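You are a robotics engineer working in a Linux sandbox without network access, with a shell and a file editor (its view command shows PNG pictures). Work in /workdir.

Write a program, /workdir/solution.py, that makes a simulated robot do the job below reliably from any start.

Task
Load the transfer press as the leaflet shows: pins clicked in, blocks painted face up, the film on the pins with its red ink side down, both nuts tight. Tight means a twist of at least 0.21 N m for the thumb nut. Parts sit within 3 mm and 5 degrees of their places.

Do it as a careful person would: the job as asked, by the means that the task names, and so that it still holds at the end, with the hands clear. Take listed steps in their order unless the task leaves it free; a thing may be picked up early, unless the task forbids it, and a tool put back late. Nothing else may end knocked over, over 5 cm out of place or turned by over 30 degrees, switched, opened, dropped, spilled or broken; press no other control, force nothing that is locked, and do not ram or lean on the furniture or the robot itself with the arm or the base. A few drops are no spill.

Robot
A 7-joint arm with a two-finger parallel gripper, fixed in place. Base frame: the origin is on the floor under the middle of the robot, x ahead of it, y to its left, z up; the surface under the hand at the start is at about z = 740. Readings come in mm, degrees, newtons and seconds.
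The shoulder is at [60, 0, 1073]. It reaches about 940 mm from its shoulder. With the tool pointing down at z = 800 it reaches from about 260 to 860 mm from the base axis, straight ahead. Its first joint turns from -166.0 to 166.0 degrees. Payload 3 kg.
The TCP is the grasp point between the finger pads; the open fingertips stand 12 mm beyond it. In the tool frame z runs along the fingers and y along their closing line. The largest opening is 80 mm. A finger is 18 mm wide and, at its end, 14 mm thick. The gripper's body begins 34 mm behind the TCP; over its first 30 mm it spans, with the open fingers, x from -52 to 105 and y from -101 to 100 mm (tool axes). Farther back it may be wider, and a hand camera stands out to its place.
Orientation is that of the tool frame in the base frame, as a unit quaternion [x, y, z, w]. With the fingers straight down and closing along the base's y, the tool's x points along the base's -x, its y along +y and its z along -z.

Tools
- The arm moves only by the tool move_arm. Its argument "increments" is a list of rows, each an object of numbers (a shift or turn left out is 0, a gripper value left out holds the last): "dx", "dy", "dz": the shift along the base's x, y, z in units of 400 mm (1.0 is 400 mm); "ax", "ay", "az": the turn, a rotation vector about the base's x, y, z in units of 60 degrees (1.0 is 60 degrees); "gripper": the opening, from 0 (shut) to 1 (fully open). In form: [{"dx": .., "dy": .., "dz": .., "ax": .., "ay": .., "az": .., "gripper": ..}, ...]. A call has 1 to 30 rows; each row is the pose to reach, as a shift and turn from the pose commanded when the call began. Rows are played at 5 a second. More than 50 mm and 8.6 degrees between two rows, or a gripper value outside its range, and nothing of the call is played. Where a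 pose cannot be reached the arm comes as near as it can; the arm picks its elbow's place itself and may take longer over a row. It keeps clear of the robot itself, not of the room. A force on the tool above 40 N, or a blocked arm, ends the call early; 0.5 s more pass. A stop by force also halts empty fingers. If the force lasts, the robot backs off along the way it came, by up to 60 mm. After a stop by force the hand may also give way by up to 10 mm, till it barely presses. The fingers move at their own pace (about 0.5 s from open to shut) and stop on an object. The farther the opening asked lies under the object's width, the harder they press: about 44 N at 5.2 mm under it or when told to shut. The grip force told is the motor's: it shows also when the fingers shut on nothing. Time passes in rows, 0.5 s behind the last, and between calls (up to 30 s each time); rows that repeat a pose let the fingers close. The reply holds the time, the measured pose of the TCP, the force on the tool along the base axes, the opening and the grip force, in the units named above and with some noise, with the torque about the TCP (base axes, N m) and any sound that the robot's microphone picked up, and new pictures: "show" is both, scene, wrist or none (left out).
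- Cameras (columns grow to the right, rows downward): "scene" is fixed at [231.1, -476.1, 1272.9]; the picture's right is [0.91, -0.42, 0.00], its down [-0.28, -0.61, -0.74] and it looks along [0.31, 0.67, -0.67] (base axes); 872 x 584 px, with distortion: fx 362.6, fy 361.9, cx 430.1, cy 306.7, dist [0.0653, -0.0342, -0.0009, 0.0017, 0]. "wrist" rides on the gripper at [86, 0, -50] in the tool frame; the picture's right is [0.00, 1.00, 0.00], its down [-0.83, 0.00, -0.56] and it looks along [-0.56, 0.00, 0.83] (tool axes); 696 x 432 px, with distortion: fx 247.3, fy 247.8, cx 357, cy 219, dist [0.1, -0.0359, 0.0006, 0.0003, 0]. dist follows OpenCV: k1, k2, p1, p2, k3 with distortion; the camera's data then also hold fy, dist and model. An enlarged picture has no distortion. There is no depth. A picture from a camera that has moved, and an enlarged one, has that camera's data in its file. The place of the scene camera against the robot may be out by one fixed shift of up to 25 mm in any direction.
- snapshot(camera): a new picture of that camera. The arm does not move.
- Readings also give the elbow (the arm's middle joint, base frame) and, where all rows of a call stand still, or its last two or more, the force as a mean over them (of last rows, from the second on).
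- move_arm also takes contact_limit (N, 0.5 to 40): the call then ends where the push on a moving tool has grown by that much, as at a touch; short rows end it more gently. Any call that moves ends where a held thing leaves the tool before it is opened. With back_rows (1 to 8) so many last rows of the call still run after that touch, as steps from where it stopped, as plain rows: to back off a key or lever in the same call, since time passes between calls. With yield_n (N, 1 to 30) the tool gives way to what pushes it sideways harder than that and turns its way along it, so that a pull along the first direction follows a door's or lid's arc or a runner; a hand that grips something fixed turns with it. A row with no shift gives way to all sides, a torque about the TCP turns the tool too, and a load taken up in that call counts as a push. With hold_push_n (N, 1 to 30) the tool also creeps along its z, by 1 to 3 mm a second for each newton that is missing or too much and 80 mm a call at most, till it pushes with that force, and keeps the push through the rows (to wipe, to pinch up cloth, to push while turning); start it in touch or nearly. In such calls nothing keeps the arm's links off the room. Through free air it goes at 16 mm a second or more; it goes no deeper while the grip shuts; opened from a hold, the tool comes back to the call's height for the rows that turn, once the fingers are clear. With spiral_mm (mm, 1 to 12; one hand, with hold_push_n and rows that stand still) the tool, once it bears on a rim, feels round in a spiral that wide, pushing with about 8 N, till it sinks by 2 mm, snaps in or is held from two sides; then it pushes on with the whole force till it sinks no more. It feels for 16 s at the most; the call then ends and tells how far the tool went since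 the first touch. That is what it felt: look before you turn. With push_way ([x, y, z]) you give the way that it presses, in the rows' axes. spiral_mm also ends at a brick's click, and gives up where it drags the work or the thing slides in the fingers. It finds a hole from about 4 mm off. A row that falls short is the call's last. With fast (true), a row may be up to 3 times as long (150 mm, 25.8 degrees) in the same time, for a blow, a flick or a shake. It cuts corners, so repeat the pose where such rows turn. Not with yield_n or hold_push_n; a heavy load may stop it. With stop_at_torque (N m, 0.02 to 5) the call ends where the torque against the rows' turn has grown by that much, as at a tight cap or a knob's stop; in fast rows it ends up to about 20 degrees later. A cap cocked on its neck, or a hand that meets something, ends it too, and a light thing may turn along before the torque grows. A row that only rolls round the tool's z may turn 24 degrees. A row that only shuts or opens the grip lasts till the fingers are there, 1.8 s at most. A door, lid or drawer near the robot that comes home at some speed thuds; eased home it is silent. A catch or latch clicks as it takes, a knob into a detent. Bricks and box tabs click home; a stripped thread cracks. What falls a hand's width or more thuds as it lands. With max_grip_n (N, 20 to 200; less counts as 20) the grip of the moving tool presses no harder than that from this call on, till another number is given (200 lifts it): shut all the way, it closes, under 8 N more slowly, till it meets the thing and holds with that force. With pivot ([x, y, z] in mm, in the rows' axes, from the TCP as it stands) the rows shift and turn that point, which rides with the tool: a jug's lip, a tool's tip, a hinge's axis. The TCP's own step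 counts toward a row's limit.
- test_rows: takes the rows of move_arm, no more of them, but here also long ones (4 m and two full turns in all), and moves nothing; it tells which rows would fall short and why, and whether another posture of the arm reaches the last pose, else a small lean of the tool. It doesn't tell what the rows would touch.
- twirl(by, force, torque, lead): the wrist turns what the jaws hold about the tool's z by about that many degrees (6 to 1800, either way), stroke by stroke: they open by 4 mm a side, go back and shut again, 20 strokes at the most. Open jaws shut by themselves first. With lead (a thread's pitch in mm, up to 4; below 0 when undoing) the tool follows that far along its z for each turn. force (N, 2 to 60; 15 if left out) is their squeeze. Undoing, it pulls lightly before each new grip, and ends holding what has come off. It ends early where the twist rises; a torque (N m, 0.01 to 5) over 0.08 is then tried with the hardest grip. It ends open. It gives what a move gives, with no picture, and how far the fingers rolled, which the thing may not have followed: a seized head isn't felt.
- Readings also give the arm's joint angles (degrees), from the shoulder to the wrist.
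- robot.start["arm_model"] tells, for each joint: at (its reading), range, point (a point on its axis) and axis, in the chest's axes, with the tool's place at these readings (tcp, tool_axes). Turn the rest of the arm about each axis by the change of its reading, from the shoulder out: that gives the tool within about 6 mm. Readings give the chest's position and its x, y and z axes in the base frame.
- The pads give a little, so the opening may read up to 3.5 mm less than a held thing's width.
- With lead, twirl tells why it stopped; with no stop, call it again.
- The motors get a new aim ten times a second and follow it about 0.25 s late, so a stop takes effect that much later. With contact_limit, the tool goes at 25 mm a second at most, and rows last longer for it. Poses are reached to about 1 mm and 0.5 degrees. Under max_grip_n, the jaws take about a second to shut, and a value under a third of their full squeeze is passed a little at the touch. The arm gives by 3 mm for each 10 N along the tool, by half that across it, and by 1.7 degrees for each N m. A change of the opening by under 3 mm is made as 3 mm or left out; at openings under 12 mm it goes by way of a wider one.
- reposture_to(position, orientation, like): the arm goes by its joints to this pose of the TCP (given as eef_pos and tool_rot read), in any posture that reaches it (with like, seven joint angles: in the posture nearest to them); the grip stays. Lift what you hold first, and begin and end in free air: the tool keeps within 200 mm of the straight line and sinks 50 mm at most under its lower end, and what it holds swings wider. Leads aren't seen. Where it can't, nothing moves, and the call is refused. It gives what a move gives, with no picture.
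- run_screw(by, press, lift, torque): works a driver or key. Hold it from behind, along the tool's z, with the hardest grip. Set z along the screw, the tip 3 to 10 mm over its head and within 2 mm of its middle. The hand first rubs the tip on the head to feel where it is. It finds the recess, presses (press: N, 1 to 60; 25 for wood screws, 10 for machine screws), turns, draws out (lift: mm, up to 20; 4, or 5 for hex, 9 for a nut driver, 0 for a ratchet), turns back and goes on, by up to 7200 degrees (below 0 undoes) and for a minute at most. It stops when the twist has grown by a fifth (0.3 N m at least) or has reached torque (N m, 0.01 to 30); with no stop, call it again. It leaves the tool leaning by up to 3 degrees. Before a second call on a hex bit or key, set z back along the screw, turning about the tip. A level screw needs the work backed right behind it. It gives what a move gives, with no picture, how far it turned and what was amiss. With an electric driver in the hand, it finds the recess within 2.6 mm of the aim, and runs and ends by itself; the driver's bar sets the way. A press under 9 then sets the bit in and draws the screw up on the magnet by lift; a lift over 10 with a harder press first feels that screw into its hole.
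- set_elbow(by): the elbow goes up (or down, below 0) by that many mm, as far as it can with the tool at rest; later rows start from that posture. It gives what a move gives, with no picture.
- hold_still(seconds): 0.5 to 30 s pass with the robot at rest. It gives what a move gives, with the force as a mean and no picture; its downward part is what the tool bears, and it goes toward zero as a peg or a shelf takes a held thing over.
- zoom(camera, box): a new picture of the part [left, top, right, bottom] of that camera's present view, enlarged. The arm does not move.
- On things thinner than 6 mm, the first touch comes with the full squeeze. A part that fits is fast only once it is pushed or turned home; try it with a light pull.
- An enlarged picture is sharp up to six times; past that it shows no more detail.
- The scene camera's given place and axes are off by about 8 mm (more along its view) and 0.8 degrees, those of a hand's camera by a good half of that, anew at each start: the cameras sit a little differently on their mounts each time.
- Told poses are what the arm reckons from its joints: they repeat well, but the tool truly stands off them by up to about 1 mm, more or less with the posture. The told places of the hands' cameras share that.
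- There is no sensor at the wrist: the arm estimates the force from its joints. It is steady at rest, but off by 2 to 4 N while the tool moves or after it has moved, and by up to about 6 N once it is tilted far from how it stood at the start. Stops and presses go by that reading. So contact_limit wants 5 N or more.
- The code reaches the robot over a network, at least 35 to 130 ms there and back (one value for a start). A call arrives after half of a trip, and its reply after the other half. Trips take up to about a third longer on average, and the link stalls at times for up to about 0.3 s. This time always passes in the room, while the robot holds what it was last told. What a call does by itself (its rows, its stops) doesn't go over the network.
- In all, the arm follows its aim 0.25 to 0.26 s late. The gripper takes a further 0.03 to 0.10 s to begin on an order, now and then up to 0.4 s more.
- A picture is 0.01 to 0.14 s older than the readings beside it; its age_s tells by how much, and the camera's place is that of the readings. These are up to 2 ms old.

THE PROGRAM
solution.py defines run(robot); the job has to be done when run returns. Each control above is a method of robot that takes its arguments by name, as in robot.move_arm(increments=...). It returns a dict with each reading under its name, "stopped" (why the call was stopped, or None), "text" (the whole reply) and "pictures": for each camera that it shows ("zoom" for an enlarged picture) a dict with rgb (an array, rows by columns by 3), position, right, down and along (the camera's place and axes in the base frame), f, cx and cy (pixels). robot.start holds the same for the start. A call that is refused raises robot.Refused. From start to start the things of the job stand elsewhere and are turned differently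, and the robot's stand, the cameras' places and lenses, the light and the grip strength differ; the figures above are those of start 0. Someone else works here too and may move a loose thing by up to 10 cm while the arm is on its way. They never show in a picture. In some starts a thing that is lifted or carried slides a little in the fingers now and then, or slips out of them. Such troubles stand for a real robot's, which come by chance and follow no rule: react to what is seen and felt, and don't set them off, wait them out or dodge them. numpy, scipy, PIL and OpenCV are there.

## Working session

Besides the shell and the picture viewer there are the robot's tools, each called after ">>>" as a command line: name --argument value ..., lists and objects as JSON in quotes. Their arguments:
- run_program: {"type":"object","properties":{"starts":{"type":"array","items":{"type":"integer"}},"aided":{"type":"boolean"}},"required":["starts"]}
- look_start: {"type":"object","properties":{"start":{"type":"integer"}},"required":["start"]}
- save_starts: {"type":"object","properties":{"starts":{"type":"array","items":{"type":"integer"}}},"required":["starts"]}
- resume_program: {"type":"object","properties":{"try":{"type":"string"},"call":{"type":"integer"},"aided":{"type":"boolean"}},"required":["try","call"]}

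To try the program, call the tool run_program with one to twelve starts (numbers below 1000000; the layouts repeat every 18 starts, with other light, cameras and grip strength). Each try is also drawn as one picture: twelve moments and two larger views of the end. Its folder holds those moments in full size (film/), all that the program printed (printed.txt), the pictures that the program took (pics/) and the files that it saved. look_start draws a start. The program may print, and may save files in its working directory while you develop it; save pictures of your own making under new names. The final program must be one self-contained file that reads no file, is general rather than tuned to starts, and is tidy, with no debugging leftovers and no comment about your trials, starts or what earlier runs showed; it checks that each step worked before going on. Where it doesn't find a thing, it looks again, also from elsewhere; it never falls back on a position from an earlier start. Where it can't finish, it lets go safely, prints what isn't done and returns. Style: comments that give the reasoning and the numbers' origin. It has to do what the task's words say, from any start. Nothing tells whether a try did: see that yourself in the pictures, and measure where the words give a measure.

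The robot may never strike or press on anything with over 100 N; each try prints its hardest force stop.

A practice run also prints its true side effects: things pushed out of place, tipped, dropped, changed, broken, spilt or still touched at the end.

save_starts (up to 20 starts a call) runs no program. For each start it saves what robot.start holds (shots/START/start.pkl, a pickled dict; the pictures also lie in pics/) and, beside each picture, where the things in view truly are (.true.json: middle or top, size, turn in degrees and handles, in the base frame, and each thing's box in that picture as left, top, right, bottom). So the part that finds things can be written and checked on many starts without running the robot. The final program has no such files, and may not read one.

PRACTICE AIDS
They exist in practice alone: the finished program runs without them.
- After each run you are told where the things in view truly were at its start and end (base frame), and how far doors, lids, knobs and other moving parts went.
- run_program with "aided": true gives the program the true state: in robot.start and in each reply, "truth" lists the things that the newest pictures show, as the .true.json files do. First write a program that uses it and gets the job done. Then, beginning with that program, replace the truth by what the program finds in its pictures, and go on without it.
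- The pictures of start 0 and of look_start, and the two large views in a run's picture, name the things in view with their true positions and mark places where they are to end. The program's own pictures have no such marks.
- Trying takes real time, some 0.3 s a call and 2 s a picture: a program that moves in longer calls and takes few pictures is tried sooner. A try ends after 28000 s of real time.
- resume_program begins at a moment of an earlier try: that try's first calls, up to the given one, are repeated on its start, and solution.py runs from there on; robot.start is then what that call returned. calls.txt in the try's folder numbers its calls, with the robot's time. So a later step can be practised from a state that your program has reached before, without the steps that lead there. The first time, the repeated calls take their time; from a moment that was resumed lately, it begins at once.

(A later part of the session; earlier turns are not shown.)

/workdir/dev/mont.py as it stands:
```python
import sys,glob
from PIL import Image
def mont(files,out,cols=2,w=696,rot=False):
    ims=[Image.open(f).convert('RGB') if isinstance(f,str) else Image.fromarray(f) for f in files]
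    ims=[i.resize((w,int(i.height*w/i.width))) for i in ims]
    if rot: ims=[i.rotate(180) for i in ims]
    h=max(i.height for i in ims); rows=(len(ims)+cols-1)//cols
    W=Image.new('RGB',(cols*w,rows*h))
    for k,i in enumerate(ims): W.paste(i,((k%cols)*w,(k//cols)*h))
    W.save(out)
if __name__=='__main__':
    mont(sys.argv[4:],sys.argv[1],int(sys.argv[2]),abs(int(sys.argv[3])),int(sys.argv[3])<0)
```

```bash
cd /workdir; cat src/80_handling.py
```

```text
# ---------------------------------------------------------------------------------------------
# Picking up and putting down.
# ---------------------------------------------------------------------------------------------

Plan = collections.namedtuple("Plan", "cost grip goal")
RELEASE = 6.5                                # the fingers open by this much to let a part go
# The room in front of the press that the film's tab will overhang.
UNDER_TAB = Solids([box((-105, 105), (-94, -59), (0, 60))])


def kind_of(grip):
    return (np.round(grip.hold, 2) + 0).tobytes()


class Handler(Finder):
    def __init__(self, robot):
        super().__init__(robot)
        self.shunned = []                    # tool poses at which a grip has failed
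        self.taken = self.bound = None       # the Plans by which the held part came and is to go

    def strain(self, tool, opening, obstacles):
        """The cost of a hand pose: tight gaps, joints near their limits; infinite if impossible."""
        kinematics = self.arm.kinematics
        if tool[2, 2] > -0.1 or not kinematics.may_reach(tool):
            return np.inf
        hand = fingers(opening) + PALM
        wanted = np.r_[[1, 1, 2] * 2, [2] * len(PALM.round)]
        spare = np.inf
        for rise in (0, 3, 15, 30):
            gaps = hand.moved(shift(z=rise) @ tool).gaps(obstacles) - wanted
            if gaps.min() < 0:
                return np.inf
            # The floor under the fingertips is known well, so their margin is judged 3 mm higher up.
            if rise == 3:
                spare = min(gaps[:6].min(), gaps[6:].min() / 2.5)
        joints = self.posture(tool, obstacles)
        if joints is None or self.posture(shift(z=45) @ tool, obstacles, joints) is None:
            return np.inf
        return 6 * max(0, 3 - spare) + max(0, 25 - kinematics.ease(joints)) / 2 + abs(joints[6] + 45) / 60

    def plan(self, name, grips, goals, without=None):
        """The cheapest grip on a part that serves one of the (cost, pose) goals; or None."""
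        shape, at = self.things[name]
        others = self.obstacles(without=[name, without])
        here, beside = near(others, at[:3, 3], 450) + shape.solids.moved(at), near(others, at[:3, 3], 110)
        served, best, goals = {}, Plan(np.inf, None, None), sorted(goals, key=lambda goal: goal[0])
        for grip in sorted(grips, key=lambda grip: grip.cost) if goals else ():
            # Trying a kind of grip on all goals takes a good part of a second.
            if len(served) > (40 if best.grip else 150):
                break
            if grip.cost + served.get(kind_of(grip), goals[0])[0] >= best.cost:
                continue
            cost = grip.cost + self.strain(grip.tool, grip.opening, here)
            cost += 40 * sum(steps_between(grip.tool, tool, 10, 25) == 1 for tool in self.shunned)
            # Nothing else may lie between the fingers.
            if cost < best.cost and jaws(grip.opening).moved(grip.tool).gaps(beside).min() > 0.5:
                if kind_of(grip) not in served:
                    served[kind_of(grip)] = self.serve(grip, goals, others)
                price, goal = served[kind_of(grip)]
                if cost + price < best.cost and self.way_out(
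                        shift(z=30) @ grip.tool, PALM + fingers(grip.opening), here) is not None:
                    best = Plan(cost + price, grip, goal)
        return best if best.grip else None

    def serve(self, grip, goals, obstacles):
        """The cheapest goal for a part in this grip, with its cost."""
        best = (np.inf, None)
        for cost, goal in goals:
            # A search for the very best would take long, and a few points make no difference.
            if cost < best[0] - 3:
                cost += self.strain(goal @ inv(grip.hold), grip.width + RELEASE, obstacles)
                best = min(best, (cost, goal), key=lambda g: g[0])
        return best

    def perches(self, name, goals):
        """Ways to lay a pin on a front corner of the press, from where it can be taken for the goals."""
        others, lying = self.obstacles(without=[name]), lay(PIN, turn(Y, 90), 0)
        useful = [(grip.cost + self.serve(grip, goals, others)[0], grip) for grip in grips_for(PIN, lying)
                  if grip.opening > 24 and grip.cost >= min(PIN_LEANS) / 3]
        perches = []
        for side, (x, y), yaw in itertools.product((1, -1), ((119, -43), (123, -47)), range(0, 360, 10)):
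            perch = self.press @ shift(side * x, y, BED) @ turn(Z, yaw) @ lying
            if PIN.solids.moved(shift(z=3) @ perch).gaps(others).min() > 2.9:
                perches.append((min((cost + self.strain(perch @ inv(grip.hold), grip.opening, others)
                                     for cost, grip in useful if cost < np.inf), default=np.inf), perch))
        return [perch for perch in perches if perch[0] < np.inf]

    def parks(self, name, shun=None):
        """Ways to lay a part on the bench's front strip where it is easy to take again, not near `shun`."""
        shape, at = self.things[name]
        others = self.obstacles(without=[name])
        spots = [self.bench @ shift(x, y) for x in range(-360, 370, 15) for y in range(-170, -100, 15)]
        columns = Solids(rod(1, (BENCH_Z + 1, BENCH_Z + 220), *spot[:2, 3]) for spot in spots)
        standing = Solids(solid for solid in others + UNDER_TAB.moved(self.press) if solid[0][2, 3] > BENCH_Z)
        room = columns.gaps(standing) - shape.radius
        merit = np.minimum(room, 40) - [distance(spot, at) / 30 + 100 * (shun is not None and distance(spot, shun) < 90)
                                        for spot in spots]
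        resting = lay(shape, turn(Y, 90 if shape is PIN else 0), 0)
        plain = min(grips_for(shape, resting), key=lambda grip: grip.cost)
        parks, chosen = [], []
        for i in np.argsort(-merit):
            if room[i] > 3 and len(chosen) < 3 and all(distance(spots[i], other) > 50 for other in chosen):
                places = [spots[i] @ turn(Z, yaw) @ resting for yaw in range(0, 360, 20)]
                strains = [self.strain(place @ inv(plain.hold), plain.opening, others) for place in places]
                chosen += [spots[i]] * int(min(strains) < np.inf)
                for (k, place), (price, tip, flat) in itertools.product(enumerate(places), ways_to_lay(shape, at)):
                    # A disc that lies flat can be taken from any side, other parts from two.
                    price += min(strains if flat and shape in (COLLAR, NUT) else strains[k % 9::9])
                    if price < np.inf:
                        parks.append((merit.max() - merit[i] + price, lay(shape, place @ tip, BENCH_Z)))
        return parks

    def any_grips(self, name):
        shape, at = self.things[name]
        return grips_for(shape, at) + (list(rough_grips(shape, at)) if shape in SMALL else [])

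    def neighbours(self, name):
        """The things within the hand's half length of a part, the nearest first."""
        solids = self.things[name][0].solids.moved(self.things[name][1])
        gaps = {other: shape.solids.moved(at).gaps(solids).min() for other, (shape, at) in self.things.items()}
        return [other for other in sorted(gaps, key=gaps.get) if gaps[other] < 105 and other not in {name, *self.placed}]

    def next_move(self, name, goals):
        """What to move next, and how, to bring a part nearer to its goals; and whether that reaches one."""
        shape, at = self.things[name]
        grips = grips_for(shape, at)
        plan = self.plan(name, grips, goals)
        if plan:
            return name, plan, True
        if shape is PIN:
            plan = self.plan(name, grips, self.perches(name, goals))
        if not plan and shape not in (FILM, PLATEN):
            grips, goals = self.any_grips(name), self.parks(name)
            plan = self.plan(name, grips, goals)
        for other in [] if plan else self.neighbours(name):
            if THINGS[other] in (*SMALL, BLOCK) and self.plan(name, grips, goals, without=other):
                plan = self.plan(other, self.any_grips(other), self.parks(other, shun=at))
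                if plan:
                    return other, plan, False
        return name, plan, False

    def drag_plan(self, name):
        """A slide under one fingertip to where a part can be gripped: the tool's two poses, or None."""
        shape, at = self.things[name]
        others = near(self.obstacles(without=[name]), at[:3, 3], 550)
        floor, top = lowest(shape.solids.moved(at)), -lowest(shape.solids.moved(turn(X, 180) @ at))
        # Lifted off its floor in thought, it may stay as close to other things as it is.
        raised = shift(z=2.5) @ at
        least = min(1.5, self.clearance([raised], shape.solids, others) - 0.3)
        ends = []
        # A pin would roll out from under the finger unless it goes along its axis.
        for yaw in heading(at[:3, 2]) + np.arange(0, 360, 180 if shape is PIN else 20):
            for length in range(20, 141, 15):
                slide = shift(*length * turn(Z, yaw)[:3, 0])
                if (self.clearance([raised, slide @ raised], shape.solids, others) < least
                        or abs(floor_at(others, (slide @ at)[:3, 3]) - floor) > 8):
                    break
                grips = sorted(grips_for(shape, slide @ at), key=lambda grip: grip.cost)[:72]
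                ease = min(grip.cost + self.strain(grip.tool, grip.opening, others) for grip in grips)
                ends += [(ease + length / 8, slide)] if ease < np.inf else []
        # The fingertip's middle is 47 mm from the open hand's; leaning lowers its edge.
        tools = [shift(*at[:2, 3], top + 0.16 * abs(lean)) @ hand_down(yaw, lean) @ shift(0, 47 * way, -TIP)
                 for lean in (0, 8, -8, 15, -15) for yaw in range(0, 360, 10) for way in (1, -1)]
        tools = sorted(((self.strain(tool, 80, others) + tilt(tool @ DOWN) / 3, tool) for tool in tools), key=lambda t: t[0])
        for _, slide in sorted(ends, key=lambda end: end[0]):
            for tool in (tool for cost, tool in tools if cost < np.inf):
                if all(self.strain(t, 80, others) < np.inf for t in cut([tool, slide @ tool], 10, 5)[::-1]):
                    return tool, slide @ tool
        return None

    def stroke(self, start, end, opening):
        """Set the fingertips on something and slide them; 5 N on top take a loose part along."""
        arm = self.arm
        self.travel(shift(z=25) @ start, opening)
        arm.settle(shift(z=8) @ start)
        left = self.lower(start, 5, 5, 1)
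        dbg("stroke", rel(self, start), rel(self, end), left)
        if abs(left) > 4:
            raise Lost("the fingertips did not land where they should")
        arm.push(5, 3)
        end = shift(z=arm.tool[2, 3] - end[2, 3]) @ end
        show(self, "slid", arm.follow([end] * 3, mm=2.5, degrees=1, hold_push_n=5, push_way=[0, 0, -1]))
        arm.relieve()
        arm.go([shift(z=25) @ arm.tool], mm=5)

    def work_loose(self, name):
        """Make room round a part that no grip gets at."""
        shape, at = self.things[name]
        x, y, _ = apply(inv(self.press), at[:3, 3])
        if abs(x) < 150 and y > 59 and distance(self.press, self.bench) < 12 and "yellow block" not in self.placed:
            # It is in the gap behind the press, which is pulled 25 mm forward by its middle pocket's rim.
            start = self.press @ shift(0, POCKET_Y - 24, BED + TIP) @ hand_down(90)
            self.stroke(start, shift(*-32 * self.press[:3, 1]) @ start, 0)
            self.follow_press(self.press @ shift(y=-25))
            self.note_press()
            return
        tools = self.drag_plan(name) if shape in (*SMALL, BLOCK) else None
        if not tools:
            raise Trouble(f"there is no way to take hold of the {name}")
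        self.stroke(*tools, 80)
        self.things[name] = (shape, tools[1] @ inv(tools[0]) @ at)

    def fetch(self, name, goals):
        """Get a part into the hand for one of the goals(); it or a neighbour may have to be shifted first."""
        twins = [other for other in self.things if THINGS[other] is THINGS[name] in SMALL and other not in {name, *self.placed}]
        for _ in range(8):
            self.examine(name)
            moved, plan, final = self.next_move(name, goals())
            if moved != name:
                self.examine(moved)
                moved, plan, final = self.next_move(name, goals())
            if plan:
                self.pick(moved, plan)
                if final:
                    return plan
                self.put_down(plan)
            elif twins and twins[0] in self.things:
                # The two of a pair are alike, and with the other one gone there is more room.
                twin = twins.pop()
                self.things[name], self.things[twin] = self.things[twin], self.things[name]
            else:
                self.work_loose(name)
        raise Trouble(f"the {name} will not lie as it is needed")

    def pick(self, name, plan):
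        arm, grip, (shape, at) = self.arm, plan.grip, self.things[name]
        dbg("pick", name, rel(self, at), "tool", rel(self, grip.tool), "cost", grip.cost, "open", grip.opening, "rough" * grip.rough)
        self.travel(shift(z=30) @ grip.tool, grip.opening)
        tool = self.confirm(name) @ inv(at) @ grip.tool
        arm.go([shift(z=20) @ tool], mm=10)
        arm.settle(shift(z=20) @ tool)
        if self.lower(tool, 0, 8) > 1.5:
            self.shunned.append(tool)
            arm.go([shift(z=30) @ tool], mm=8)
            for other in self.neighbours(name):
                self.examine(other)
            raise Lost(f"the fingers met something on the way to the {name}")
        hold = inv(arm.tool) @ tool @ grip.hold
        hold[1, 3] = grip.hold[1, 3]
        # In small steps, so that a part that is swept along is not flung.
        for opening in np.arange(grip.opening - 5, grip.width, -5) if grip.rough else ():
            arm.grip(opening)
        show(self, "grip", arm.grip(0, max_grip_n=200))
        # The pads give by up to 3.5 mm.
        if not (3 if grip.rough else max(0.5, grip.width - 4)) < arm.width < grip.width + 2:
            self.shunned.append(tool)
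            arm.grip(grip.opening)
            raise Lost(f"the fingers did not shut on the {name}")
        self.held, self.grip_width = Held(name, shape, hold), arm.width
        self.taken, self.bound = Plan(0, grip, arm.tool @ hold), plan
        del self.things[name]
        way = -30 * at[:3, 1] if shape is FILM else 15 * Z
        reply = arm.follow([shift(*way) @ arm.tool], mm=4, contact_limit=15)
        show(self, "lift", reply)
        self.feel()

    def feel(self):
        """The fingers shut altogether when a part leaves them. Just over its old or its new place,
        it may have fallen right into that."""
        if self.held and self.arm.width < min(self.grip_width / 2, 4):
            (name, _, hold), self.held = self.held, None
            lost_at = self.arm.tool @ hold
            self.hints[name] = [lost_at] + [plan.goal for plan in (self.taken, self.bound)
                                            if np.linalg.norm((plan.goal - lost_at)[:2, 3]) < 25]
            dbg("LOST", name, rel(self, lost_at))
            raise Lost(f"the {name} slipped out of the fingers")

    def lower(self, target, beyond, limit=6, mm=2):
        """Down to a pose and `beyond`, till something is touched. Returns the height left over."""
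        reply = self.arm.follow([shift(z=-beyond) @ target], mm=mm, contact_limit=limit)
        show(self, "lower", reply)
        self.feel()
        return self.arm.tool[2, 3] - target[2, 3]

    def see_held(self, also=()):
        """Measure how the part sits in the fingers now. Returns the picture, which shows `also` too."""
        arm, (name, shape, hold) = self.arm, self.held
        view = arm.zoom(np.vstack([corners(shape, arm.tool @ hold, 6), *also]))
        self.feel()
        # Between flat pads a part can only slide and turn in their plane.
        found = []
        for slide in [(0, 0, 0), *itertools.product((-5, 0, 5), (-5, 0, 5), (-10, 0, 10))]:
            guess = view.tool @ twist((slide[0], 0, slide[1], 0, slide[2], 0)) @ hold
            found.append(fit([view], shape, guess, (2, 0.4, 2, 0.7, 4, 0.7), 2.0, self.obstacles(), view.tool))
            if found[0][1] > 0.7:
                break
        at, score = max(found, key=lambda f: f[1])
        dbg("held", name, score, len(found), untwist(inv(view.tool) @ at @ inv(hold))[3:], (inv(view.tool) @ at - hold)[:3, 3])
        keep(view, [(shape, at), (PRESS, self.press, (0, 255, 0), self.obstacles() + shape.solids.moved(at))])
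        if score > 0.4:
            self.held = Held(name, shape, inv(view.tool) @ at)
        return view

    def bring_over(self, plan, height, marks=()):
        """Hold the part `height` above its goal, true to the press as seen at the marks. Returns the tool's goal."""
        arm, goal = self.arm, plan.goal
        self.travel(shift(z=height) @ goal @ inv(self.held.hold))
        if not plan.grip.rough:
            view = self.see_held(marks)
        if len(marks):
            covers = self.covers() + self.held.shape.solids.moved(view.tool @ self.held.hold)
            seen, score = fit([view], PRESS, self.press, (0.7, 0.7, 0.3, 0, 0, 0), 1.5, covers)
            dbg("press seen", score, untwist(inv(self.press) @ seen)[:3])
            if score > 0.5 and distance(seen, self.press) < 2.5:
                goal = seen @ inv(self.press) @ goal
        tool = goal @ inv(self.held.hold)
        arm.settle(shift(z=height) @ tool)
        self.feel()
        return tool

    def let_go(self, at):
        arm, (name, shape, _) = self.arm, self.held
        arm.relieve()
        self.things[name], self.held = (shape, at), None
        arm.grip(min(80, arm.width + RELEASE + 1))
        arm.go([shift(z=30) @ arm.tool], mm=8)

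    def put_down(self, plan):
        dbg("put down", self.held.name, rel(self, plan.goal), "tool", rel(self, plan.goal @ inv(plan.grip.hold)), plan.cost)
        self.lower(self.bring_over(plan, 35 if self.held.shape is FILM else 12), 3, 5, 1)
        self.let_go(plan.goal)
```

```bash
cd /workdir; cat src/90_job.py; cat dev/drop.py dev/main_full.py dev/build.sh
```

```text
# ---------------------------------------------------------------------------------------------
# The steps of the leaflet.
# ---------------------------------------------------------------------------------------------

BLOCK_TOP = BED + 18                         # the pins' shoulders end at the same height
FILM_TOP = BLOCK_TOP + 2
PLATEN_TOP = FILM_TOP + 17.5
COLLAR_TOP = PLATEN_TOP + 10
NUT_FIRST = STUD_TOP + 4.7                   # a nut's middle where its thread meets the stud's
NUT_LAST = COLLAR_TOP + 8.2                  # and where it meets the collar
PITCH = 1.25
TIGHT = 0.21                                 # N m
NUTS = ("first nut", "second nut")


def side(name):
    """The first of a pair goes to the left."""
    return int(name.startswith("second"))


class Loader(Handler):
    def round_goals(self, x, y, z, flips=(0,)):
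        return [(0, self.press @ shift(x, y, z) @ turn(Z, yaw) @ turn(Y, flip))
                for yaw in range(0, 360, 6) for flip in flips]

    def fit_in(self, plan, height, marks, home):
        """Lower the held part into its seat from `height`, till home(tool) says that it is in."""
        for _ in range(3):
            tool = self.bring_over(plan, height, [marks])
            if home(tool):
                return plan.goal
            self.arm.relieve()
            self.arm.go([shift(z=tool[2, 3] + height - self.arm.tool[2, 3]) @ self.arm.tool], mm=5)
        raise Trouble(f"the {self.held.name} does not go into its place")

    def sinks(self, tool):
        """Lower a part that fits loosely; where it catches on an edge, feel round for the way in."""
        arm = self.arm
        left = self.lower(tool, 3, 6, 1.5)
        dbg("left", left)
        # A part that catches stands 3.7 mm or more too high.
        if left > 2.5:
            show(self, "spiral", arm.push(9, spiral_mm=3))
            arm.relieve()
            left = self.lower(shift(z=tool[2, 3] - arm.tool[2, 3]) @ arm.tool, 3, 6, 1.5)
            dbg("left", left)
        return left < 2.5

    def clicks(self, tool):
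        """Push a pin home. Its catch bears 5 to 8 mm above the seat; higher up, it stands on the rim."""
        left = self.lower(tool, 2, 6, 1)
        dbg("left", left)
        for force in (16, 20, 26):
            reply = self.arm.push(force, **(dict(spiral_mm=3) if left > 9 else {}))
            self.feel()
            left = self.arm.tool[2, 3] - tool[2, 3]
            show(self, "push", reply); dbg("left", left)
            if any(sound in reply["text"].partition("heard")[2] for sound in ("snap", "click")):
                return True
        return False

    def load_pin(self, name):
        hole = PIN_HOLES[side(name)]
        plan = self.fetch(name, lambda: self.round_goals(*hole, BED + 9))
        # The hole is close to the gap behind the press, so the pin is turned upright over a pocket and comes in low.
        tool = shift(z=24) @ plan.goal @ inv(self.held.hold)
        for x in (hole[0], hole[0] / 2, 0):
            way = [shift(*self.press[:3, :2] @ (x - hole[0], POCKET_Y - hole[1])) @ tool, tool]
            if (self.clearance(way, self.body(self.arm.width), self.obstacles()) > 4
                    and self.posture(way[0], self.obstacles()) is not None):
                dbg("via", x)
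                self.travel(way[0])
                self.arm.go(way[1:], mm=15)
                break
        self.let_go(self.fit_in(plan, 16, patch(self.press @ shift(*hole, BED), 26), self.clicks))

    def end_for_end(self, x, z):
        return [(0, self.press @ shift(x, POCKET_Y, z) @ turn(Z, yaw)) for yaw in (0, 180)]

    def load_block(self, name):
        plan = self.fetch(name, lambda: self.end_for_end(POCKET_X[name], BED + 9))
        self.let_go(self.fit_in(plan, 20, patch(plan.goal, 36, 48, -4), self.sinks))

    @property
    def film_seat(self):
        return self.press @ shift(0, PIN_HOLES[0][1] - FILM_HOLE_Y, FILM_TOP - 1)

    def load_film(self, name):
        for other, (shape, at) in list(self.things.items()):
            if shape in SMALL and shape.solids.moved(at).gaps(UNDER_TAB.moved(self.press)).min() < 0:
                self.put_down(self.fetch(other, lambda: self.parks(other)))
        if name in self.things and distance(self.things[name][1], self.film_seat) > 45 or not self.film_on_press():
            self.lay_film()
        self.centre_film()

    def lay_film(self):
        """The hand cannot lie level this low. So it hooks the raised film over the pins' tips and
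        opens, and the film swings down on the lower finger."""
        arm, hinge = self.arm, shift(0, PIN_HOLES[0][1], BLOCK_TOP + 8)
        plan = self.fetch("film", lambda: [(angle, self.press @ hinge @ turn(X, -angle) @ shift(y=-FILM_HOLE_Y))
                                           for angle in (18, 24, 30, 36)])
        dbg("film plan", rel(self, plan.goal), rel(self, plan.goal @ inv(plan.grip.hold)))
        self.travel(shift(z=25) @ plan.goal @ inv(self.held.hold))
        self.see_held_film()
        tool = plan.goal @ inv(self.held.hold)
        arm.go([shift(z=25) @ tool], mm=10, degrees=3)
        arm.settle(shift(z=8) @ tool)
        dbg("left", self.lower(tool, 0, 6, 1))
        self.held, self.things["film"] = None, (FILM, self.film_seat)
        for opening in (14, 24, 36, 48, 60, 70, 80):
            arm.grip(opening)
        arm.go([arm.tool @ shift(z=-40)], mm=5)

    def see_held_film(self):
        """The hand's camera sees the held film edge-on, so the fixed one has to tell whether it has slid."""
        tool, hold = self.arm.tool, self.held.hold
        view = self.scene_view(corners(FILM, tool @ hold, 25))
        self.feel()
        rough = [at for _, at in search([view], FILM, [tool @ turn(Y, a) @ hold for a in range(-16, 17, 2)], 14, 1.0)]
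        seen, score = best_fit([view], FILM, rough, (3, 0.7, 3, 0.7, 3, 0.7), 3, Solids(), tool)
        holes = shift(y=FILM_HOLE_Y)
        dbg("held film", score, untwist(inv(tool @ hold @ holes) @ seen @ holes)); keep(view, [(FILM, seen)])
        # That camera is good to about 2 mm. Between flat pads the film can only have moved in its own plane.
        if score > LIKELY and distance(seen @ holes, tool @ hold @ holes) > 4:
            slid = inv(tool @ hold) @ seen
            self.held = self.held._replace(hold=hold @ shift(*slid[:2, 3]) @ turn(Z, heading(slid[:3, 0])))

    def film_on_press(self):
        """Whether the film lies about in its place, flat or with its back on the pins' tips; if so, its pose is noted."""
        view = self.review()
        guesses = [self.film_seat @ about((0, -30, 0), turn(X, tip)) @ turn(Z, yaw) for tip in (0, 6) for yaw in range(-25, 26, 2)]
        rough = [at for _, at in search([view], FILM, guesses, 35, 1.0, 4)]
        seen, score = best_fit([view], FILM, rough, (3, 3, 2, 2, 2, 2), 3, self.obstacles(without=["film"]))
        dbg("film on press", score, untwist(inv(self.film_seat) @ seen)); keep(view, [(FILM, seen)])
        if score > LIKELY:
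            self.things["film"] = (FILM, self.face_up("film", [view], seen))
        return score > LIKELY and tilt(self.things["film"][1]) < 15

    def centre_film(self):
        """Slide the film under two fingertips till it is down on both pins and midway in its play."""
        for strokes in range(5):
            if not self.film_on_press():
                break
            off = inv(self.film_seat) @ self.things["film"][1]
            # Where it rests on a pin's tip, it is tilted by 5 degrees and its middle is 3 mm up.
            if tilt(off) < 2 and off[2, 3] < 2 and np.linalg.norm(off[:2, 3]) < (2 if strokes else 1.2):
                return
            # The fingertips end over the outer blocks, well in front of the pins.
            end = self.film_seat @ shift(0, -20, 1 + 1.4) @ hand_down(90, 10) @ shift(z=-TIP)
            flat = self.film_seat @ shift(*off[:2, 3]) @ turn(Z, heading(off[:3, 0]))
            self.stroke(flat @ inv(self.film_seat) @ end, end, 80)
        raise Trouble("the film does not come to lie on the pins")

    def load_platen(self, name):
        plan = self.fetch(name, lambda: self.end_for_end(0, FILM_TOP + 21))
        self.let_go(self.fit_in(plan, STUD_TOP - FILM_TOP + 8, patch(plan.goal, 131, 16, 10), self.sinks))

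    def stud_marks(self, name):
        return patch(self.press @ shift(*STUDS[side(name)], STUD_TOP - 8), 26)

    def load_collar(self, name):
        plan = self.fetch(name, lambda: self.round_goals(*STUDS[side(name)], PLATEN_TOP + 5, (0, 180)))
        self.let_go(self.fit_in(plan, STUD_TOP - PLATEN_TOP + 8, self.stud_marks(name), self.sinks))

    def load_nut(self, name):
        """Set a nut on its stud, boss down, and give it a first turn so that the thread holds it."""
        plan = self.fetch(name, lambda: self.round_goals(*STUDS[side(name)], NUT_FIRST))
        nut = self.fit_in(plan, 12, self.stud_marks(name), self.sinks)
        nut = shift(*(self.arm.tool @ self.held.hold)[:3, 3] - nut[:3, 3]) @ nut
        by = min(120, self.room_to_turn(self.arm.tool, nut, self.obstacles()))
        if by:
            show(self, "first turn %d" % by, self.arm.spin(by, nut[:3, 3]))
        self.let_go(nut)

    def room_to_turn(self, tool, nut, obstacles):
        """How many degrees the hand can turn a nut clockwise from a pose."""
        kinematics = self.arm.kinematics
        # It stops 25 degrees short of the last joint's limit; 240 degrees fill one call.
        most = min(kinematics.range[6, 1] - 25 - kinematics.roll(tool), 240)
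        by = 0
        while by + 12 <= most and self.strain(about(nut[:3, 3], turn(Z, -by - 12)) @ tool, 42, obstacles) < np.inf:
            by += 12
        return by

    def stance(self, name):
        """The grip on a nut that allows the longest stroke, and that stroke. At a stud beyond the
        upright hand's reach, the hand leans and makes shorter strokes."""
        nut, others, kinematics = self.things[name][1], self.obstacles(without=[name]), self.arm.kinematics
        best = (None, 0)
        for lean in LEANS[:7]:
            for yaw in range(0, 360, 12):
                # The fingertips end just above the collar.
                grip = next(level_grips(nut, nut[:3, 3], 31.2, [yaw], (0,), nut[2, 3] - 6.6, [lean]))
                if (kinematics.range[6, 0] + 22 < kinematics.roll(grip.tool) < kinematics.range[6, 1] - 25 - best[1]
                        and self.strain(grip.tool, grip.opening, others) < np.inf):
                    best = max(best, (grip, self.room_to_turn(grip.tool, nut, others)), key=lambda b: b[1])
            if best[1] >= 96:
                break
        if not best[1]:
            raise Trouble(f"the hand cannot turn the {name}")
        return best

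    def approach_nut(self, name):
        """Bring the open fingers round a nut. Returns the grip and the longest stroke."""
        self.review()
        grip, stroke = self.stance(name)
        dbg("stance", name, rel(self, grip.tool), stroke)
        self.travel(shift(z=30) @ grip.tool, grip.opening)
        self.see_nut(name)
        grip = grip._replace(tool=self.things[name][1] @ inv(grip.hold))
        self.arm.go([grip.tool], mm=8)
        return grip, stroke

    def see_nut(self, name):
        """Measure a nut on its stud. Returns how far above the collar it is."""
        nut = self.things[name][1]
        view = self.arm.zoom(corners(NUT, nut, 8))
        seen, score = best_fit([view], NUT, [shift(z=z) @ nut for z in (0, -2, 2)], (0.5, 0.5, 2, 0, 0, 0), 1.5)
        dbg("nut", score, rel(self, seen)[:3])
        if score < 0.35:
            keep(view, [(NUT, seen)])
            raise Trouble(f"the {name} is not on its stud")
        self.things[name] = (NUT, seen)
        return seen[2, 3] - BENCH_Z - NUT_LAST

    def take_nut(self, name, grip, force):
        """Shut on a nut, and return a point on its axis. The hand follows the nut down but not
        sideways, or each small error of the camera would walk the press across the bench."""
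        tool = shift(z=(self.things[name][1] @ inv(grip.hold) - grip.tool)[2, 3]) @ grip.tool
        self.arm.settle(tool)
        self.arm.grip(0, max_grip_n=force)
        return (tool @ grip.hold)[:3, 3]

    def run_down(self, name):
        """Run a nut down to just above its collar, with a light grip that slips before it does any
        harm. Tightened while the other is still up, it would lever the platen off the film."""
        arm, (grip, stroke) = self.arm, self.approach_nut(name)
        gap = first = self.see_nut(name)
        turned = 0
        while gap > 1:
            if turned * PITCH / 360 > 1.5 * (first - gap) + 2:
                raise Trouble(f"the {name} does not run down its thread")
            # A picture after each half turn or more.
            due = min((gap - 0.6) / PITCH * 360, stroke * np.ceil(180 / stroke))
            for _ in range(count := int(np.ceil(due / stroke))):
                axis = self.take_nut(name, grip, 20)
                show(self, "stroke %d" % (due / count), arm.spin(due / count, axis))
                arm.grip(grip.opening)
                arm.spin(-due / count, axis)
            before, turned, gap = gap, turned + due, self.see_nut(name)
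            # The camera tells heights to about 0.7 mm, so a nut that stays put this low is down.
            if gap < 2 and before - gap < 0.3 * due * PITCH / 360:
                break
        arm.go([shift(z=30) @ arm.tool], mm=8)

    def tighten(self, name):
        """Turn a nut with the hardest grip, step by step, till the twist is surely over TIGHT.

        The twist reads up to 0.2 N m off, so a reading of 0.55 is proof. A weak gripper never gets
        there: from about 0.3 N m on its pads ride over the rim's flutes, which opens them by 1 mm.
        The nut then is as tight as the hand can make it, provided that TIGHT was read on the way."""
        arm, (grip, stroke) = self.arm, self.approach_nut(name)
        most, slips, tight = 0.0, 0, False
        for _ in range(int(np.ceil(720 / stroke))):
            axis = self.take_nut(name, grip, 200)
            widths = [arm.width]
            twists = []
            while not tight and len(widths) <= stroke // 8:
                reply = arm.spin(8, axis)
                most = max(most, reply["ft_torque"][2])
                twists.append(reply["ft_torque"][2])
                slips += arm.width > min(widths) + 0.6
                widths.append(arm.width)
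                tight = most > 0.55 or slips >= 6 and most > TIGHT + 0.05
            dbg("twists", twists, "\n   widths", widths)
            arm.grip(grip.opening)
            if tight:
                break
            arm.spin(-8 * (len(widths) - 1), axis)
        gap = self.see_nut(name)
        arm.go([shift(z=30) @ arm.tool], mm=8)
        if not tight or gap > 2.5:
            raise Trouble(f"the {name} does not come tight on its collar")

    def verify(self, name):
        """See that a part that has been let go sits in its place."""
        view, (shape, at) = self.review(), self.things[name]
        guesses = [shift(x, y) @ at for x, y in ((0, 0), (2, 0), (-2, 0), (0, 2), (0, -2))]
        seen, score = best_fit([view], shape, guesses, (2, 2, 0.5, 0, 0, 1), 2, self.obstacles(without=[name]))
        dbg("verify", name, score, (inv(self.press) @ seen - inv(self.press) @ at)[:3, 3], untwist(seen @ inv(at))[5])
        keep(view, [(shape, seen)])
        if score < 0.3 or distance(seen, at) > 3.5:
            raise Trouble(f"the {name} does not sit in its place")
        self.stations["press"] = view

    def load(self, name):
        {PIN: self.load_pin, BLOCK: self.load_block, FILM: self.load_film, PLATEN: self.load_platen,
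         COLLAR: self.load_collar, NUT: self.load_nut}[PARTS[name]](name)
        self.placed.add(name)
        try:
            self.verify(name)
        except Trouble:
            self.placed.remove(name)
            raise

    def recover(self):
        """After trouble: get clear, and put back what is still in the hand."""
        arm = self.arm
        arm.relieve()
        with contextlib.suppress(Lost):
            self.feel()
        if not self.held and arm.width < 75:
            arm.grip(arm.width + 4)
        arm.follow([shift(z=30) @ arm.tool], mm=8, contact_limit=15)
        if self.held:
            self.put_down(self.taken)

    def persist(self, step, name):
        """Do a step; after trouble, start it afresh a few times."""
        for attempt in range(7):
            try:
                if attempt:
                    self.recover()
                    self.review()
                return step(name)
            except Trouble as trouble:
                print(f"Trouble with the {name}: {trouble}.")
                dbg("TROUBLE", name, str(trouble))
                last = trouble
        raise last

    def withdraw(self):
        """Leave the hand empty, well above the press."""
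        with contextlib.suppress(Trouble):
            self.recover()
        self.arm.follow([shift(z=max(0, BENCH_Z + 260 - self.arm.tool[2, 3])) @ self.arm.tool], mm=15, contact_limit=20)


def run(robot):
    loader = Loader(robot)
    steps = [(f"load the {name}", loader.load, name) for name in PARTS]
    steps += [(f"run down the {name}", loader.run_down, name) for name in NUTS]
    # Twice in turn, as each nut changes the load on the other.
    steps += [(f"tighten the {name}", loader.tighten, name) for name in NUTS * 2]
    try:
        loader.find_press()
        loader.survey()
        loader.note_press()
        while steps:
            loader.persist(*steps[0][1:])
            steps.pop(0)
        print("The press is loaded and both nuts are tight.")
    except (Trouble, robot.Refused) as trouble:
        print(f"Stopped: {trouble}. Not done: {', '.join(dict.fromkeys(step[0] for step in steps))}.")
    if loader.press is not None:
        loader.withdraw()
class Dropper(Counted):
    def arm_drops(s,c,names,seed=0):
        rng=np.random.default_rng(seed+int(abs(sum(s.start['joint angles']))*10)+int(np.asarray(s.start['pictures']['wrist']['rgb']).sum()%1000))
        s.c=c; s.due={n:int(rng.uniform(1,55 if 'pin' in n else 24)) for n in names}
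    def move_arm(s,**a):
        call=Counted.__getattr__(s,'move_arm'); c=s.__dict__.get('c'); rows=a['increments']
        if c is None or not c.held or c.held.name not in s.__dict__.get('due',{}) or len(a)>1 or rows[0]==rows[-1] and len(rows)>1: return call(**a)
        n=c.held.name
        if s.due[n]>=len(rows): s.due[n]-=len(rows); return call(**a)
        k=s.due.pop(n); g=min(1,(c.arm.width+9)/80)
        rows=[dict(r) for r in rows[:k+2]]
        for r in rows[k:]: r['gripper']=g
        call(increments=rows); r=call(increments=[dict(gripper=0)]*2); Counted.__getattr__(s,'hold_still')(seconds=2)
        key={'pin':'pin','collar':'collar','nut':'nut','block':n.split()[0]}.get(n.split()[-1],n); key='mounted' if n=='film' else key
        T=[(apply(inv(c.bench),t['centre']).round().tolist(),round(t.get('tilt',-1))) for t in s.r.snapshot(camera='scene').get('truth',[]) if key in t['name']]
        dbg('DROP',n,'true',str(T)); r['stopped']='dev drop'; return r
def run(robot):
    global T0; T0=_time.time()
    try:
        if 'STATE' in globals(): c=restore(Loader,robot,STATE); c.robot.__class__=Dropper
        else:
            c=Loader(Dropper(robot)); c.find_press(); c.survey(); c.note_press(); check(c); checkpoint(c,'survey')
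        c.robot.arm_drops(c,DROPS,SEED)
        for name in PARTS:
            if name in c.placed: continue
            try: c.persist(c.load,name); dbg('DONE',name,'real %.0f'%(_time.time()-T0)); checkpoint(c,'load_'+name.replace(' ',''))
            except Trouble as t:
                dbg('FAILED',name,str(t)); c.placed.add(name)
                with contextlib.suppress(Trouble): c.recover()
            if name==LAST: break
    except Exception:
        import traceback; dbg(traceback.format_exc()); raise
_run=run; _persist=Loader.persist; _survey=Loader.survey
def persist(c,step,name):
    _persist(c,step,name); dbg('DONE',step.__name__,name,'real %.0f'%(_time.time()-T0)); checkpoint(c,step.__name__+'_'+name.replace(' ',''))
def survey(c):
    _survey(c); check(c); checkpoint(c,'survey')
Loader.persist=persist; Loader.survey=survey
def run(robot):
    global T0; T0=_time.time()
    try: _run(Counted(robot))
    except Exception:
        import traceback; dbg(traceback.format_exc()); raise
#!/bin/bash
# build.sh [main.py]: development build with debug output
cd /workdir; cat src/*.py dev/dbg.py $@ > solution.py; python3 -m py_compile solution.py && rm -rf __pycache__
```

```bash
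cd /workdir; cat dev/dbg.py dev/exp.py dev/aided.py dev/load.py dev/p.py dev/par.sh dev/why.py dev/sum.sh dev/log.sh; ls runs | tail -20
```

```text
import pickle as _pk, time as _time
np.set_printoptions(precision=2,suppress=True,linewidth=200)
def dbg(*a):
    with open('dbg.txt','a') as f: print(file=f,*[np.round(x,2) if isinstance(x,(float,np.floating,list)) and not (isinstance(x,list) and x and isinstance(x[0],str)) else x for x in a])
def show(c,tag,r):
    dbg(' ',tag,'t%.0f'%r['clock'],'tcp',apply(inv(c.press),c.arm.tool[:3,3]),'F',r['force'],'w',r['width'],'g',r['grasp_force'],'stop',(r['stopped'] or '')[:60],'|',[l for l in r['text'].split('\n') if l.split(':')[0] not in STD and l!=r['stopped']])
STD=['clock', 'eef_pos', 'tool_rot', 'force', 'mean force', 'ft_torque', 'width', 'grasp_force', 'joint angles', 'elbow', "joints allow a turn about the tool's z of", 'chest position', 'chest axes','truth']
def rel(c,at): 
    r=inv(c.press)@at; return np.r_[r[:3,3],heading(r[:3,0]),r[:3,2]]
IMS=[]
def keep(view,items):
    cv2.imwrite('h%02d.jpg'%len(IMS),draw(view,items)[...,::-1]); dbg('   pic',len(IMS)); IMS.append(1)
def draw(view,items,up=1,gamma=.7):
    im=(255*(np.clip(view.image,0,255)/255)**gamma).astype('u1'); im=cv2.resize(im,None,fx=up,fy=up,interpolation=cv2.INTER_CUBIC)
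    for it in items:
        shape,at=it[:2]; col=it[2] if len(it)>2 else (255,0,255)
        rows=visible_edges(view,shape,at,it[3] if len(it)>3 else Solids())
        for u,v in view.project(apply(at,rows[:,:3])):
            cv2.circle(im,(int(((u+.5)*up-.5)*16),int(((v+.5)*up-.5)*16)),14,col,-1,cv2.LINE_AA,4)
    return im
SHAPES=dict(PIN=PIN,COLLAR=COLLAR,NUT=NUT,BLOCK=BLOCK,PLATEN=PLATEN,BOARD=BOARD,HOLDER=HOLDER,FILM=FILM)
def sname(S): return [k for k,v in SHAPES.items() if v is S][0]
class Counted:
    def __init__(s,r): s.r=r; s.n=0; s.start=r.start; s.Refused=r.Refused
    def __getattr__(s,k):
        def f(**a):
            s.n+=1; r=getattr(s.r,k)(**a)
            if r.get('stopped') and 'changed by as much' not in r['stopped']: dbg('STOP call',s.n,k,r['stopped'][:70],'tcp',np.array(r['eef_pos']),'J',np.array(r['joint angles']).round(),'F',r['force'])
            return r
        return f
def slim(st):
    d=dict(st); d['pictures']={k:dict(w,rgb=w['rgb'].shape) for k,w in st['pictures'].items()}; return d
SAVED={}
def dump_station(v):
    if id(v) not in SAVED:
        SAVED[id(v)]=(v,'station_%d.pkl'%len(SAVED)); d=dict(v.__dict__); d['image']=np.clip(d['image']+.5,0,255).astype('u1'); d['blockers']=list(d['blockers']); d['before']=None; _pk.dump(d,open(SAVED[id(v)][1],'wb'))
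    return SAVED[id(v)][1]
def load_station(f):
    v=View.__new__(View); v.__dict__=_pk.load(open(f,'rb')); v.image=v.image.astype('f4'); v.blockers=Solids(v.blockers); return v
def checkpoint(c,tag):
    _pk.dump(dict(start=slim(c.robot.start),press=c.press,bench=c.bench,corr=c.arm.correction,things={k:(sname(S),at) for k,(S,at) in c.things.items() if k!='unseen'},placed=c.placed,paints=c.paints,scorr=c.scene_correction,hints=c.hints,stations={k:dump_station(v) for k,v in c.stations.items()}),open(f'state_{tag}.pkl','wb')); dbg('CHECKPOINT',tag,'call',c.robot.n)
def restore(cls,robot,f):
    d=_pk.load(open(f,'rb'))
    for w in d['start']['pictures'].values(): w['rgb']=np.zeros(w['rgb'],'u1') if isinstance(w['rgb'],tuple) else w['rgb']
    robot=Counted(robot); robot.start=d['start']; c=cls(robot); robot.c=c; c.press=d['press']; c.bench=d.get('bench',c.press); c.arm.correction=d['corr']
    c.things={k:(SHAPES[S],at) for k,(S,at) in d['things'].items()}
    c.placed=d['placed'] or set(); c.paints=d.get('paints',{k:np.zeros(2) for k in POCKET_X}); c.scene_correction=d.get('scorr',np.eye(4)); c.hints=d.get('hints',{})
    c.stations={k:load_station(f.rsplit('/',1)[0]+'/'+n) for k,n in d.get('stations',{}).items()}
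    c.arm.note(robot.hold_still(seconds=.5)); return c

def true(c,name=None,cam='wrist'):
    r=c.robot.snapshot(camera=cam); o=[]
    for t in r.get('truth',[]):
        if name is None or name in t['name']: o.append((t['name'],apply(inv(c.bench),t['centre']).round(1).tolist(),round((t['yaw']-heading(c.bench[:3,0])+180)%360-180,1)))
    return str(o)
TN={'register pin':PIN,'pressure collar':COLLAR,'thumb nut':NUT,'press platen':PLATEN,'fittings board':BOARD,'film holder':HOLDER,'mounted film':FILM,'white painting block':BLOCK,'yellow painting block':BLOCK,'blue painting block':BLOCK}
def check(c,names=None):
    T=c.robot.start.get('truth',[]); o=[]
    for n in names or c.things:
        S,at=c.things[n]; ts=[t for t in T if TN.get(t['name']) is S and (S is not BLOCK or t['name'].split()[0]==n.split()[0])]
        if not ts: o.append(n+':?'); continue
        t=min(ts,key=lambda t:np.linalg.norm(at[:3,3]-t['centre'])); e=np.linalg.norm(at[:3,3]-t['centre'])
        o.append('%s:%.1f'%(n.replace('first ','1').replace('second ','2').replace(' block',''),e)+('/%d'%((heading(-at[:3,2])-t['yaw']+180)%360-180) if S is PIN else ''))
    dbg('CHECK',' '.join(o),'missing',str([n for n in PARTS if n not in c.things]))
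import glob,sys,json,pickle
import numpy as np, cv2
from PIL import Image
np.set_printoptions(precision=2,suppress=True,linewidth=200)
sys.path.insert(0,'/workdir/dev')
from mont import mont
for _f in sorted(glob.glob('/workdir/src/*.py')): exec(compile(open(_f).read(),_f,'exec'))
def loadpic(f):
    d=json.load(open(f[:-4]+'.json')); d['rgb']=np.array(Image.open(f).convert('RGB')); return d
def draw(view,items,up=1,gamma=.7):
    im=(255*(np.clip(view.image,0,255)/255)**gamma).astype('u1'); im=cv2.resize(im,None,fx=up,fy=up,interpolation=cv2.INTER_CUBIC)
    for it in items:
        shape,at=it[:2]; col=it[2] if len(it)>2 else (255,0,255)
        rows=visible_edges(view,shape,at,it[3] if len(it)>3 else Solids())
        for u,v in view.project(apply(at,rows[:,:3])):
            cv2.circle(im,(int(((u+.5)*up-.5)*16),int(((v+.5)*up-.5)*16)),14,col,-1,cv2.LINE_AA,4)
    return im
exec(open('dev/load.py').read()); exec(open('dev/data.py').read()); exec(open('dev/exp.py').read())
import time
cv2.setNumThreads(1)
def dbg(*a): pass
class R: pass
def cell(s):
    r=R(); r.start=start_of(s); c=Loader(r); c.press,th=pickle.load(open(f'dev/things{s}.pkl','rb')); c.bench=c.press
    c.things={k:(SHAPES[S],at) for k,(S,at) in th.items()}
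    return c
def desc(c,t):
    r=inv(c.press)@t; return '%d/%d'%(heading(-r[:3,0]),np.degrees(np.arcsin(r[2,0])))
def short(n): return n.replace('first ','1').replace('second ','2').replace(' block','')
def goals_of(c,n):
    i=n.startswith('second'); S=PARTS[n]
    if S is PIN: return c.round_goals(*PIN_HOLES[i],49)
    if S is BLOCK:
        seat=c.press@shift(POCKET_X[n],POCKET_Y,BED+9); return [(0,seat),(0,seat@turn(Z,180))]
    if S is FILM:
        hinge = c.press @ shift(0, PIN_HOLES[0][1], BLOCK_TOP + 8)
        return [(angle, hinge @ turn(X, -angle) @ shift(y=-FILM_HOLE_Y)) for angle in (18, 24, 30, 36)]
    if S is PLATEN:
        seat = c.press @ shift(0, POCKET_Y, FILM_TOP + 21); return [(0,seat),(0,seat@turn(Z,180))]
    if S is COLLAR:
        G=c.round_goals(*STUDS[i],PLATEN_TOP+5); return G+[(0,g@turn(X,180)) for _,g in G]
    return c.round_goals(*STUDS[i],STUD_TOP+8)
if __name__=='__main__':
  for s in map(int,sys.argv[1:]):
    c=cell(s); out=[]; t0=time.time()
    for n in PARTS:
        G=goals_of(c,n); o=''
        if n=='film':
            for m,(S,at) in list(c.things.items()):
                if S in SMALL and S.solids.moved(at).gaps(UNDER_TAB.moved(c.press)).min()<0:
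                    _,p,f=c.next_move(m,c.parks(m)); o+='[%s %s]'%(short(m),p and '%d%s'%(p.cost,f)); c.things[m]=(S,p.goal)
        for k in range(5):
            m,p,final=c.next_move(n,G)
            tw=n.replace('first','second')
            if not p and k==0 and tw!=n: c.things[n],c.things[tw]=c.things[tw],c.things[n]; o+='swap>'; continue
            if not p:
                t1=time.time(); T=c.drag_plan(n)
                if T: o+='drag%d(%s,%ds)>'%(distance(*T),desc(c,T[0]),time.time()-t1); c.things[n]=(PARTS[n],T[1]@inv(T[0])@c.things[n][1]); continue
                o+='STUCK'; c.things[n]=(PARTS[n],G[0][1]); break
            if final and PARTS[n] is PIN:
                hole=PIN_HOLES[side(n)]; tool=shift(z=24)@p.goal@inv(p.grip.hold); O=c.obstacles(without=[n]); body=PALM+fingers(14)+PIN.solids.moved(p.grip.hold)
                o+='via'+''.join('%d'%(c.clearance([w:=shift(*c.press[:3,:2]@(x-hole[0],POCKET_Y-hole[1]))@tool,tool],body,O)>4 and c.posture(w,O) is not None) for x in (hole[0],hole[0]/2,0))+'/'
            c.things[m]=(PARTS[m],p.goal if m!='film' else c.press@shift(0,-16,59))
            if final: o+='%d'%p.cost; break
            o+=(short(m) if m!=n else '')+('perch' if p.goal[2,3]>770 else 'park')+('R' if p.grip.rough else '')+'%d>'%p.cost
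        c.placed.add(n); out.append(short(n)+':'+o)
    print(s,' '.join(out),'t%.0f'%(time.time()-t0),flush=True)
#!/bin/bash
export OMP_NUM_THREADS=1 OPENBLAS_NUM_THREADS=1; cd /workdir; f=$1; shift; A=(); B=(); i=0
for s in "$@"; do if ((i%2)); then B+=($s); else A+=($s); fi; i=$((i+1)); done
python3 $f ${A[@]} > /tmp/a.txt 2>&1 & python3 $f ${B[@]} > /tmp/b.txt 2>&1; wait; cat /tmp/a.txt /tmp/b.txt
__name__='x'; exec(open('dev/p.py').read())
import collections as C
def why(c,tool,opening,obst):
    K=c.arm.kinematics
    if tool[2,2]>-.1: return 'up'
    if not K.may_reach(tool): return 'far'
    hand=fingers(opening)+PALM; wanted=np.r_[[1,1,2]*2,[2]*len(PALM.round)]
    for rise in (0,3,15,30):
        g=hand.moved(shift(z=rise)@tool).gaps(obst)-wanted
        if g.min()<0: return 'hit%d'%g.argmin()
    J=K.natural(tool)
    if J is None: return 'ik'
    if c.posture(tool,obst) is None: return 'links'
    if c.posture(shift(z=45)@tool,obst,J) is None: return 'ik45'
    return 'ok'
def upto(s,name):
    c=cell(s)
    for n in PARTS:
        if n==name: break
        G=goals_of(c,n); c.things[n]=(PARTS[n],G[0][1] if n!='film' else c.press@shift(0,-16,59)); c.placed.add(n)
    return c
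def full(n): return [k for k in PARTS if short(k)==n][0]
def foot(im,T,solids,col):
    for t,h,r in solids.moved(T):
        pts=apply(t,[(i*h[0],j*h[1],k*h[2]) for i in(-1,1) for j in(-1,1) for k in(-1,1)]) if not r else apply(t,[(h[0]*np.cos(a),h[0]*np.sin(a),k*h[2]) for a in np.arange(0,6.28,.3) for k in(-1,1)])
        cv2.polylines(im,[cv2.convexHull(np.int32(pts[:,:2]*(1,-1)*1.2*16+175*16))],True,col,1,cv2.LINE_AA,4)
def top(c,n,extra=None):
    im=np.full((350,350,3),255,'u1'); p=apply(inv(c.press),c.things[n][1][:3,3]); T=shift(*-p)@inv(c.press)
    foot(im,T,(PRESS.solids+ROOM).moved(c.press),(0,150,0))
    for k,(S,at) in c.things.items(): foot(im,T,S.solids.moved(at),(255,0,0) if k==n else (0,0,0))
    if extra is not None: foot(im,T,extra,(0,0,255))
    return im
if sys.argv[1:]:
  ims=[]
  for a in sys.argv[1:]:
    s,n=a.split(':'); n=full(n); c=upto(int(s),n); S,at=c.things[n]; O=c.obstacles(without=[n]); G=goals_of(c,n)
    grips=grips_for(S,at)+(list(rough_grips(S,at)) if S in SMALL else []); W=[why(c,g.tool,g.opening,O+S.solids.moved(at)) for g in grips]
    print(a,rel(c,at).round(1),'base',at[:2,3].round(),'press',c.press[:2,3].round(),round(c.facing),dict(C.Counter(W)))
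    ok=[g for g,w in zip(grips,W) if w=='ok']; kinds={kind_of(g):g for g in ok}
    print('   ok suits',len(ok),len(kinds),dict(C.Counter(why(c,goal@inv(g.hold),g.width+RELEASE,O) for g in list(kinds.values())[:6] for _,goal in G)))
    im=top(c,n); cv2.putText(im,a,(5,20),0,.6,(0,0,0)); ims.append(im)
  while len(ims)%4: ims.append(ims[0]*0)
  Image.fromarray(np.vstack([np.hstack(ims[i:i+4]) for i in range(0,len(ims),4)])).save('/tmp/top.png')
#!/bin/bash
# sum.sh run-prefix [width]: the story of each drop
for d in /workdir/runs/$1*; do echo "== $d"; grep -E '^(DROP|LOST|TROUBLE|FAILED|DONE|STOP|HUB|stroke|Traceback|.*Error|CHECK )' $d/dbg.txt | sed 's/  */ /g; s/a move ended early/early/; s/^TROUBLE [a-z]* [a-z]* /T /' | cut -c1-${2:-130} | awk '/^DONE/{printf "%s ", $0; next}{print}'; echo; done
#!/bin/bash
# log.sh run-prefix [from-pattern]
for d in /workdir/runs/$1*; do echo "== $d"; grep -v '^   pic' $d/dbg.txt | sed -n "/${2:-.}/,\$p" | sed 's/stopped in row/row/; s/: the force on the tool changed by as much//; s/ | \[\]//; s/  */ /g' | cut -c1-${3:-220}; done
027_start37
028_start46
029_start54
029_start57
029_start58
029_start60
029_start62
029_start63
029_start65
029_start67
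029_start68
029_start69
029_start70
029_start71
030_start12
031_start70
032_start70
033_start67
034_start12
034_start4
```

```bash
cd /workdir; ls runs/034_start12 | head -150 | tr '\n' ' '; python3 dev/mont.py /tmp/m.png 3 600 runs/034_start12/h3[4-9].jpg runs/034_start12/h4[0-2].jpg
```

```text
calls.txt dbg.txt film film.png h00.jpg h01.jpg h02.jpg h03.jpg h04.jpg h05.jpg h06.jpg h07.jpg h08.jpg h09.jpg h10.jpg h100.jpg h101.jpg h102.jpg h103.jpg h104.jpg h105.jpg h106.jpg h107.jpg h108.jpg h109.jpg h11.jpg h110.jpg h111.jpg h112.jpg h113.jpg h114.jpg h115.jpg h116.jpg h117.jpg h118.jpg h119.jpg h12.jpg h120.jpg h121.jpg h122.jpg h123.jpg h124.jpg h125.jpg h126.jpg h127.jpg h128.jpg h129.jpg h13.jpg h130.jpg h131.jpg h132.jpg h133.jpg h134.jpg h135.jpg h136.jpg h137.jpg h138.jpg h139.jpg h14.jpg h140.jpg h141.jpg h142.jpg h143.jpg h144.jpg h145.jpg h146.jpg h147.jpg h148.jpg h149.jpg h15.jpg h150.jpg h151.jpg h152.jpg h153.jpg h154.jpg h16.jpg h17.jpg h18.jpg h19.jpg h20.jpg h21.jpg h22.jpg h23.jpg h24.jpg h25.jpg h26.jpg h27.jpg h28.jpg h29.jpg h30.jpg h31.jpg h32.jpg h33.jpg h34.jpg h35.jpg h36.jpg h37.jpg h38.jpg h39.jpg h40.jpg h41.jpg h42.jpg h43.jpg h44.jpg h45.jpg h46.jpg h47.jpg h48.jpg h49.jpg h50.jpg h51.jpg h52.jpg h53.jpg h54.jpg h55.jpg h56.jpg h57.jpg h58.jpg h59.jpg h60.jpg h61.jpg h62.jpg h63.jpg h64.jpg h65.jpg h66.jpg h67.jpg h68.jpg h69.jpg h70.jpg h71.jpg h72.jpg h73.jpg h74.jpg h75.jpg h76.jpg h77.jpg h78.jpg h79.jpg h80.jpg h81.jpg h82.jpg h83.jpg h84.jpg h85.jpg h86.jpg h87.jpg h88.jpg h89.jpg h90.jpg 
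```

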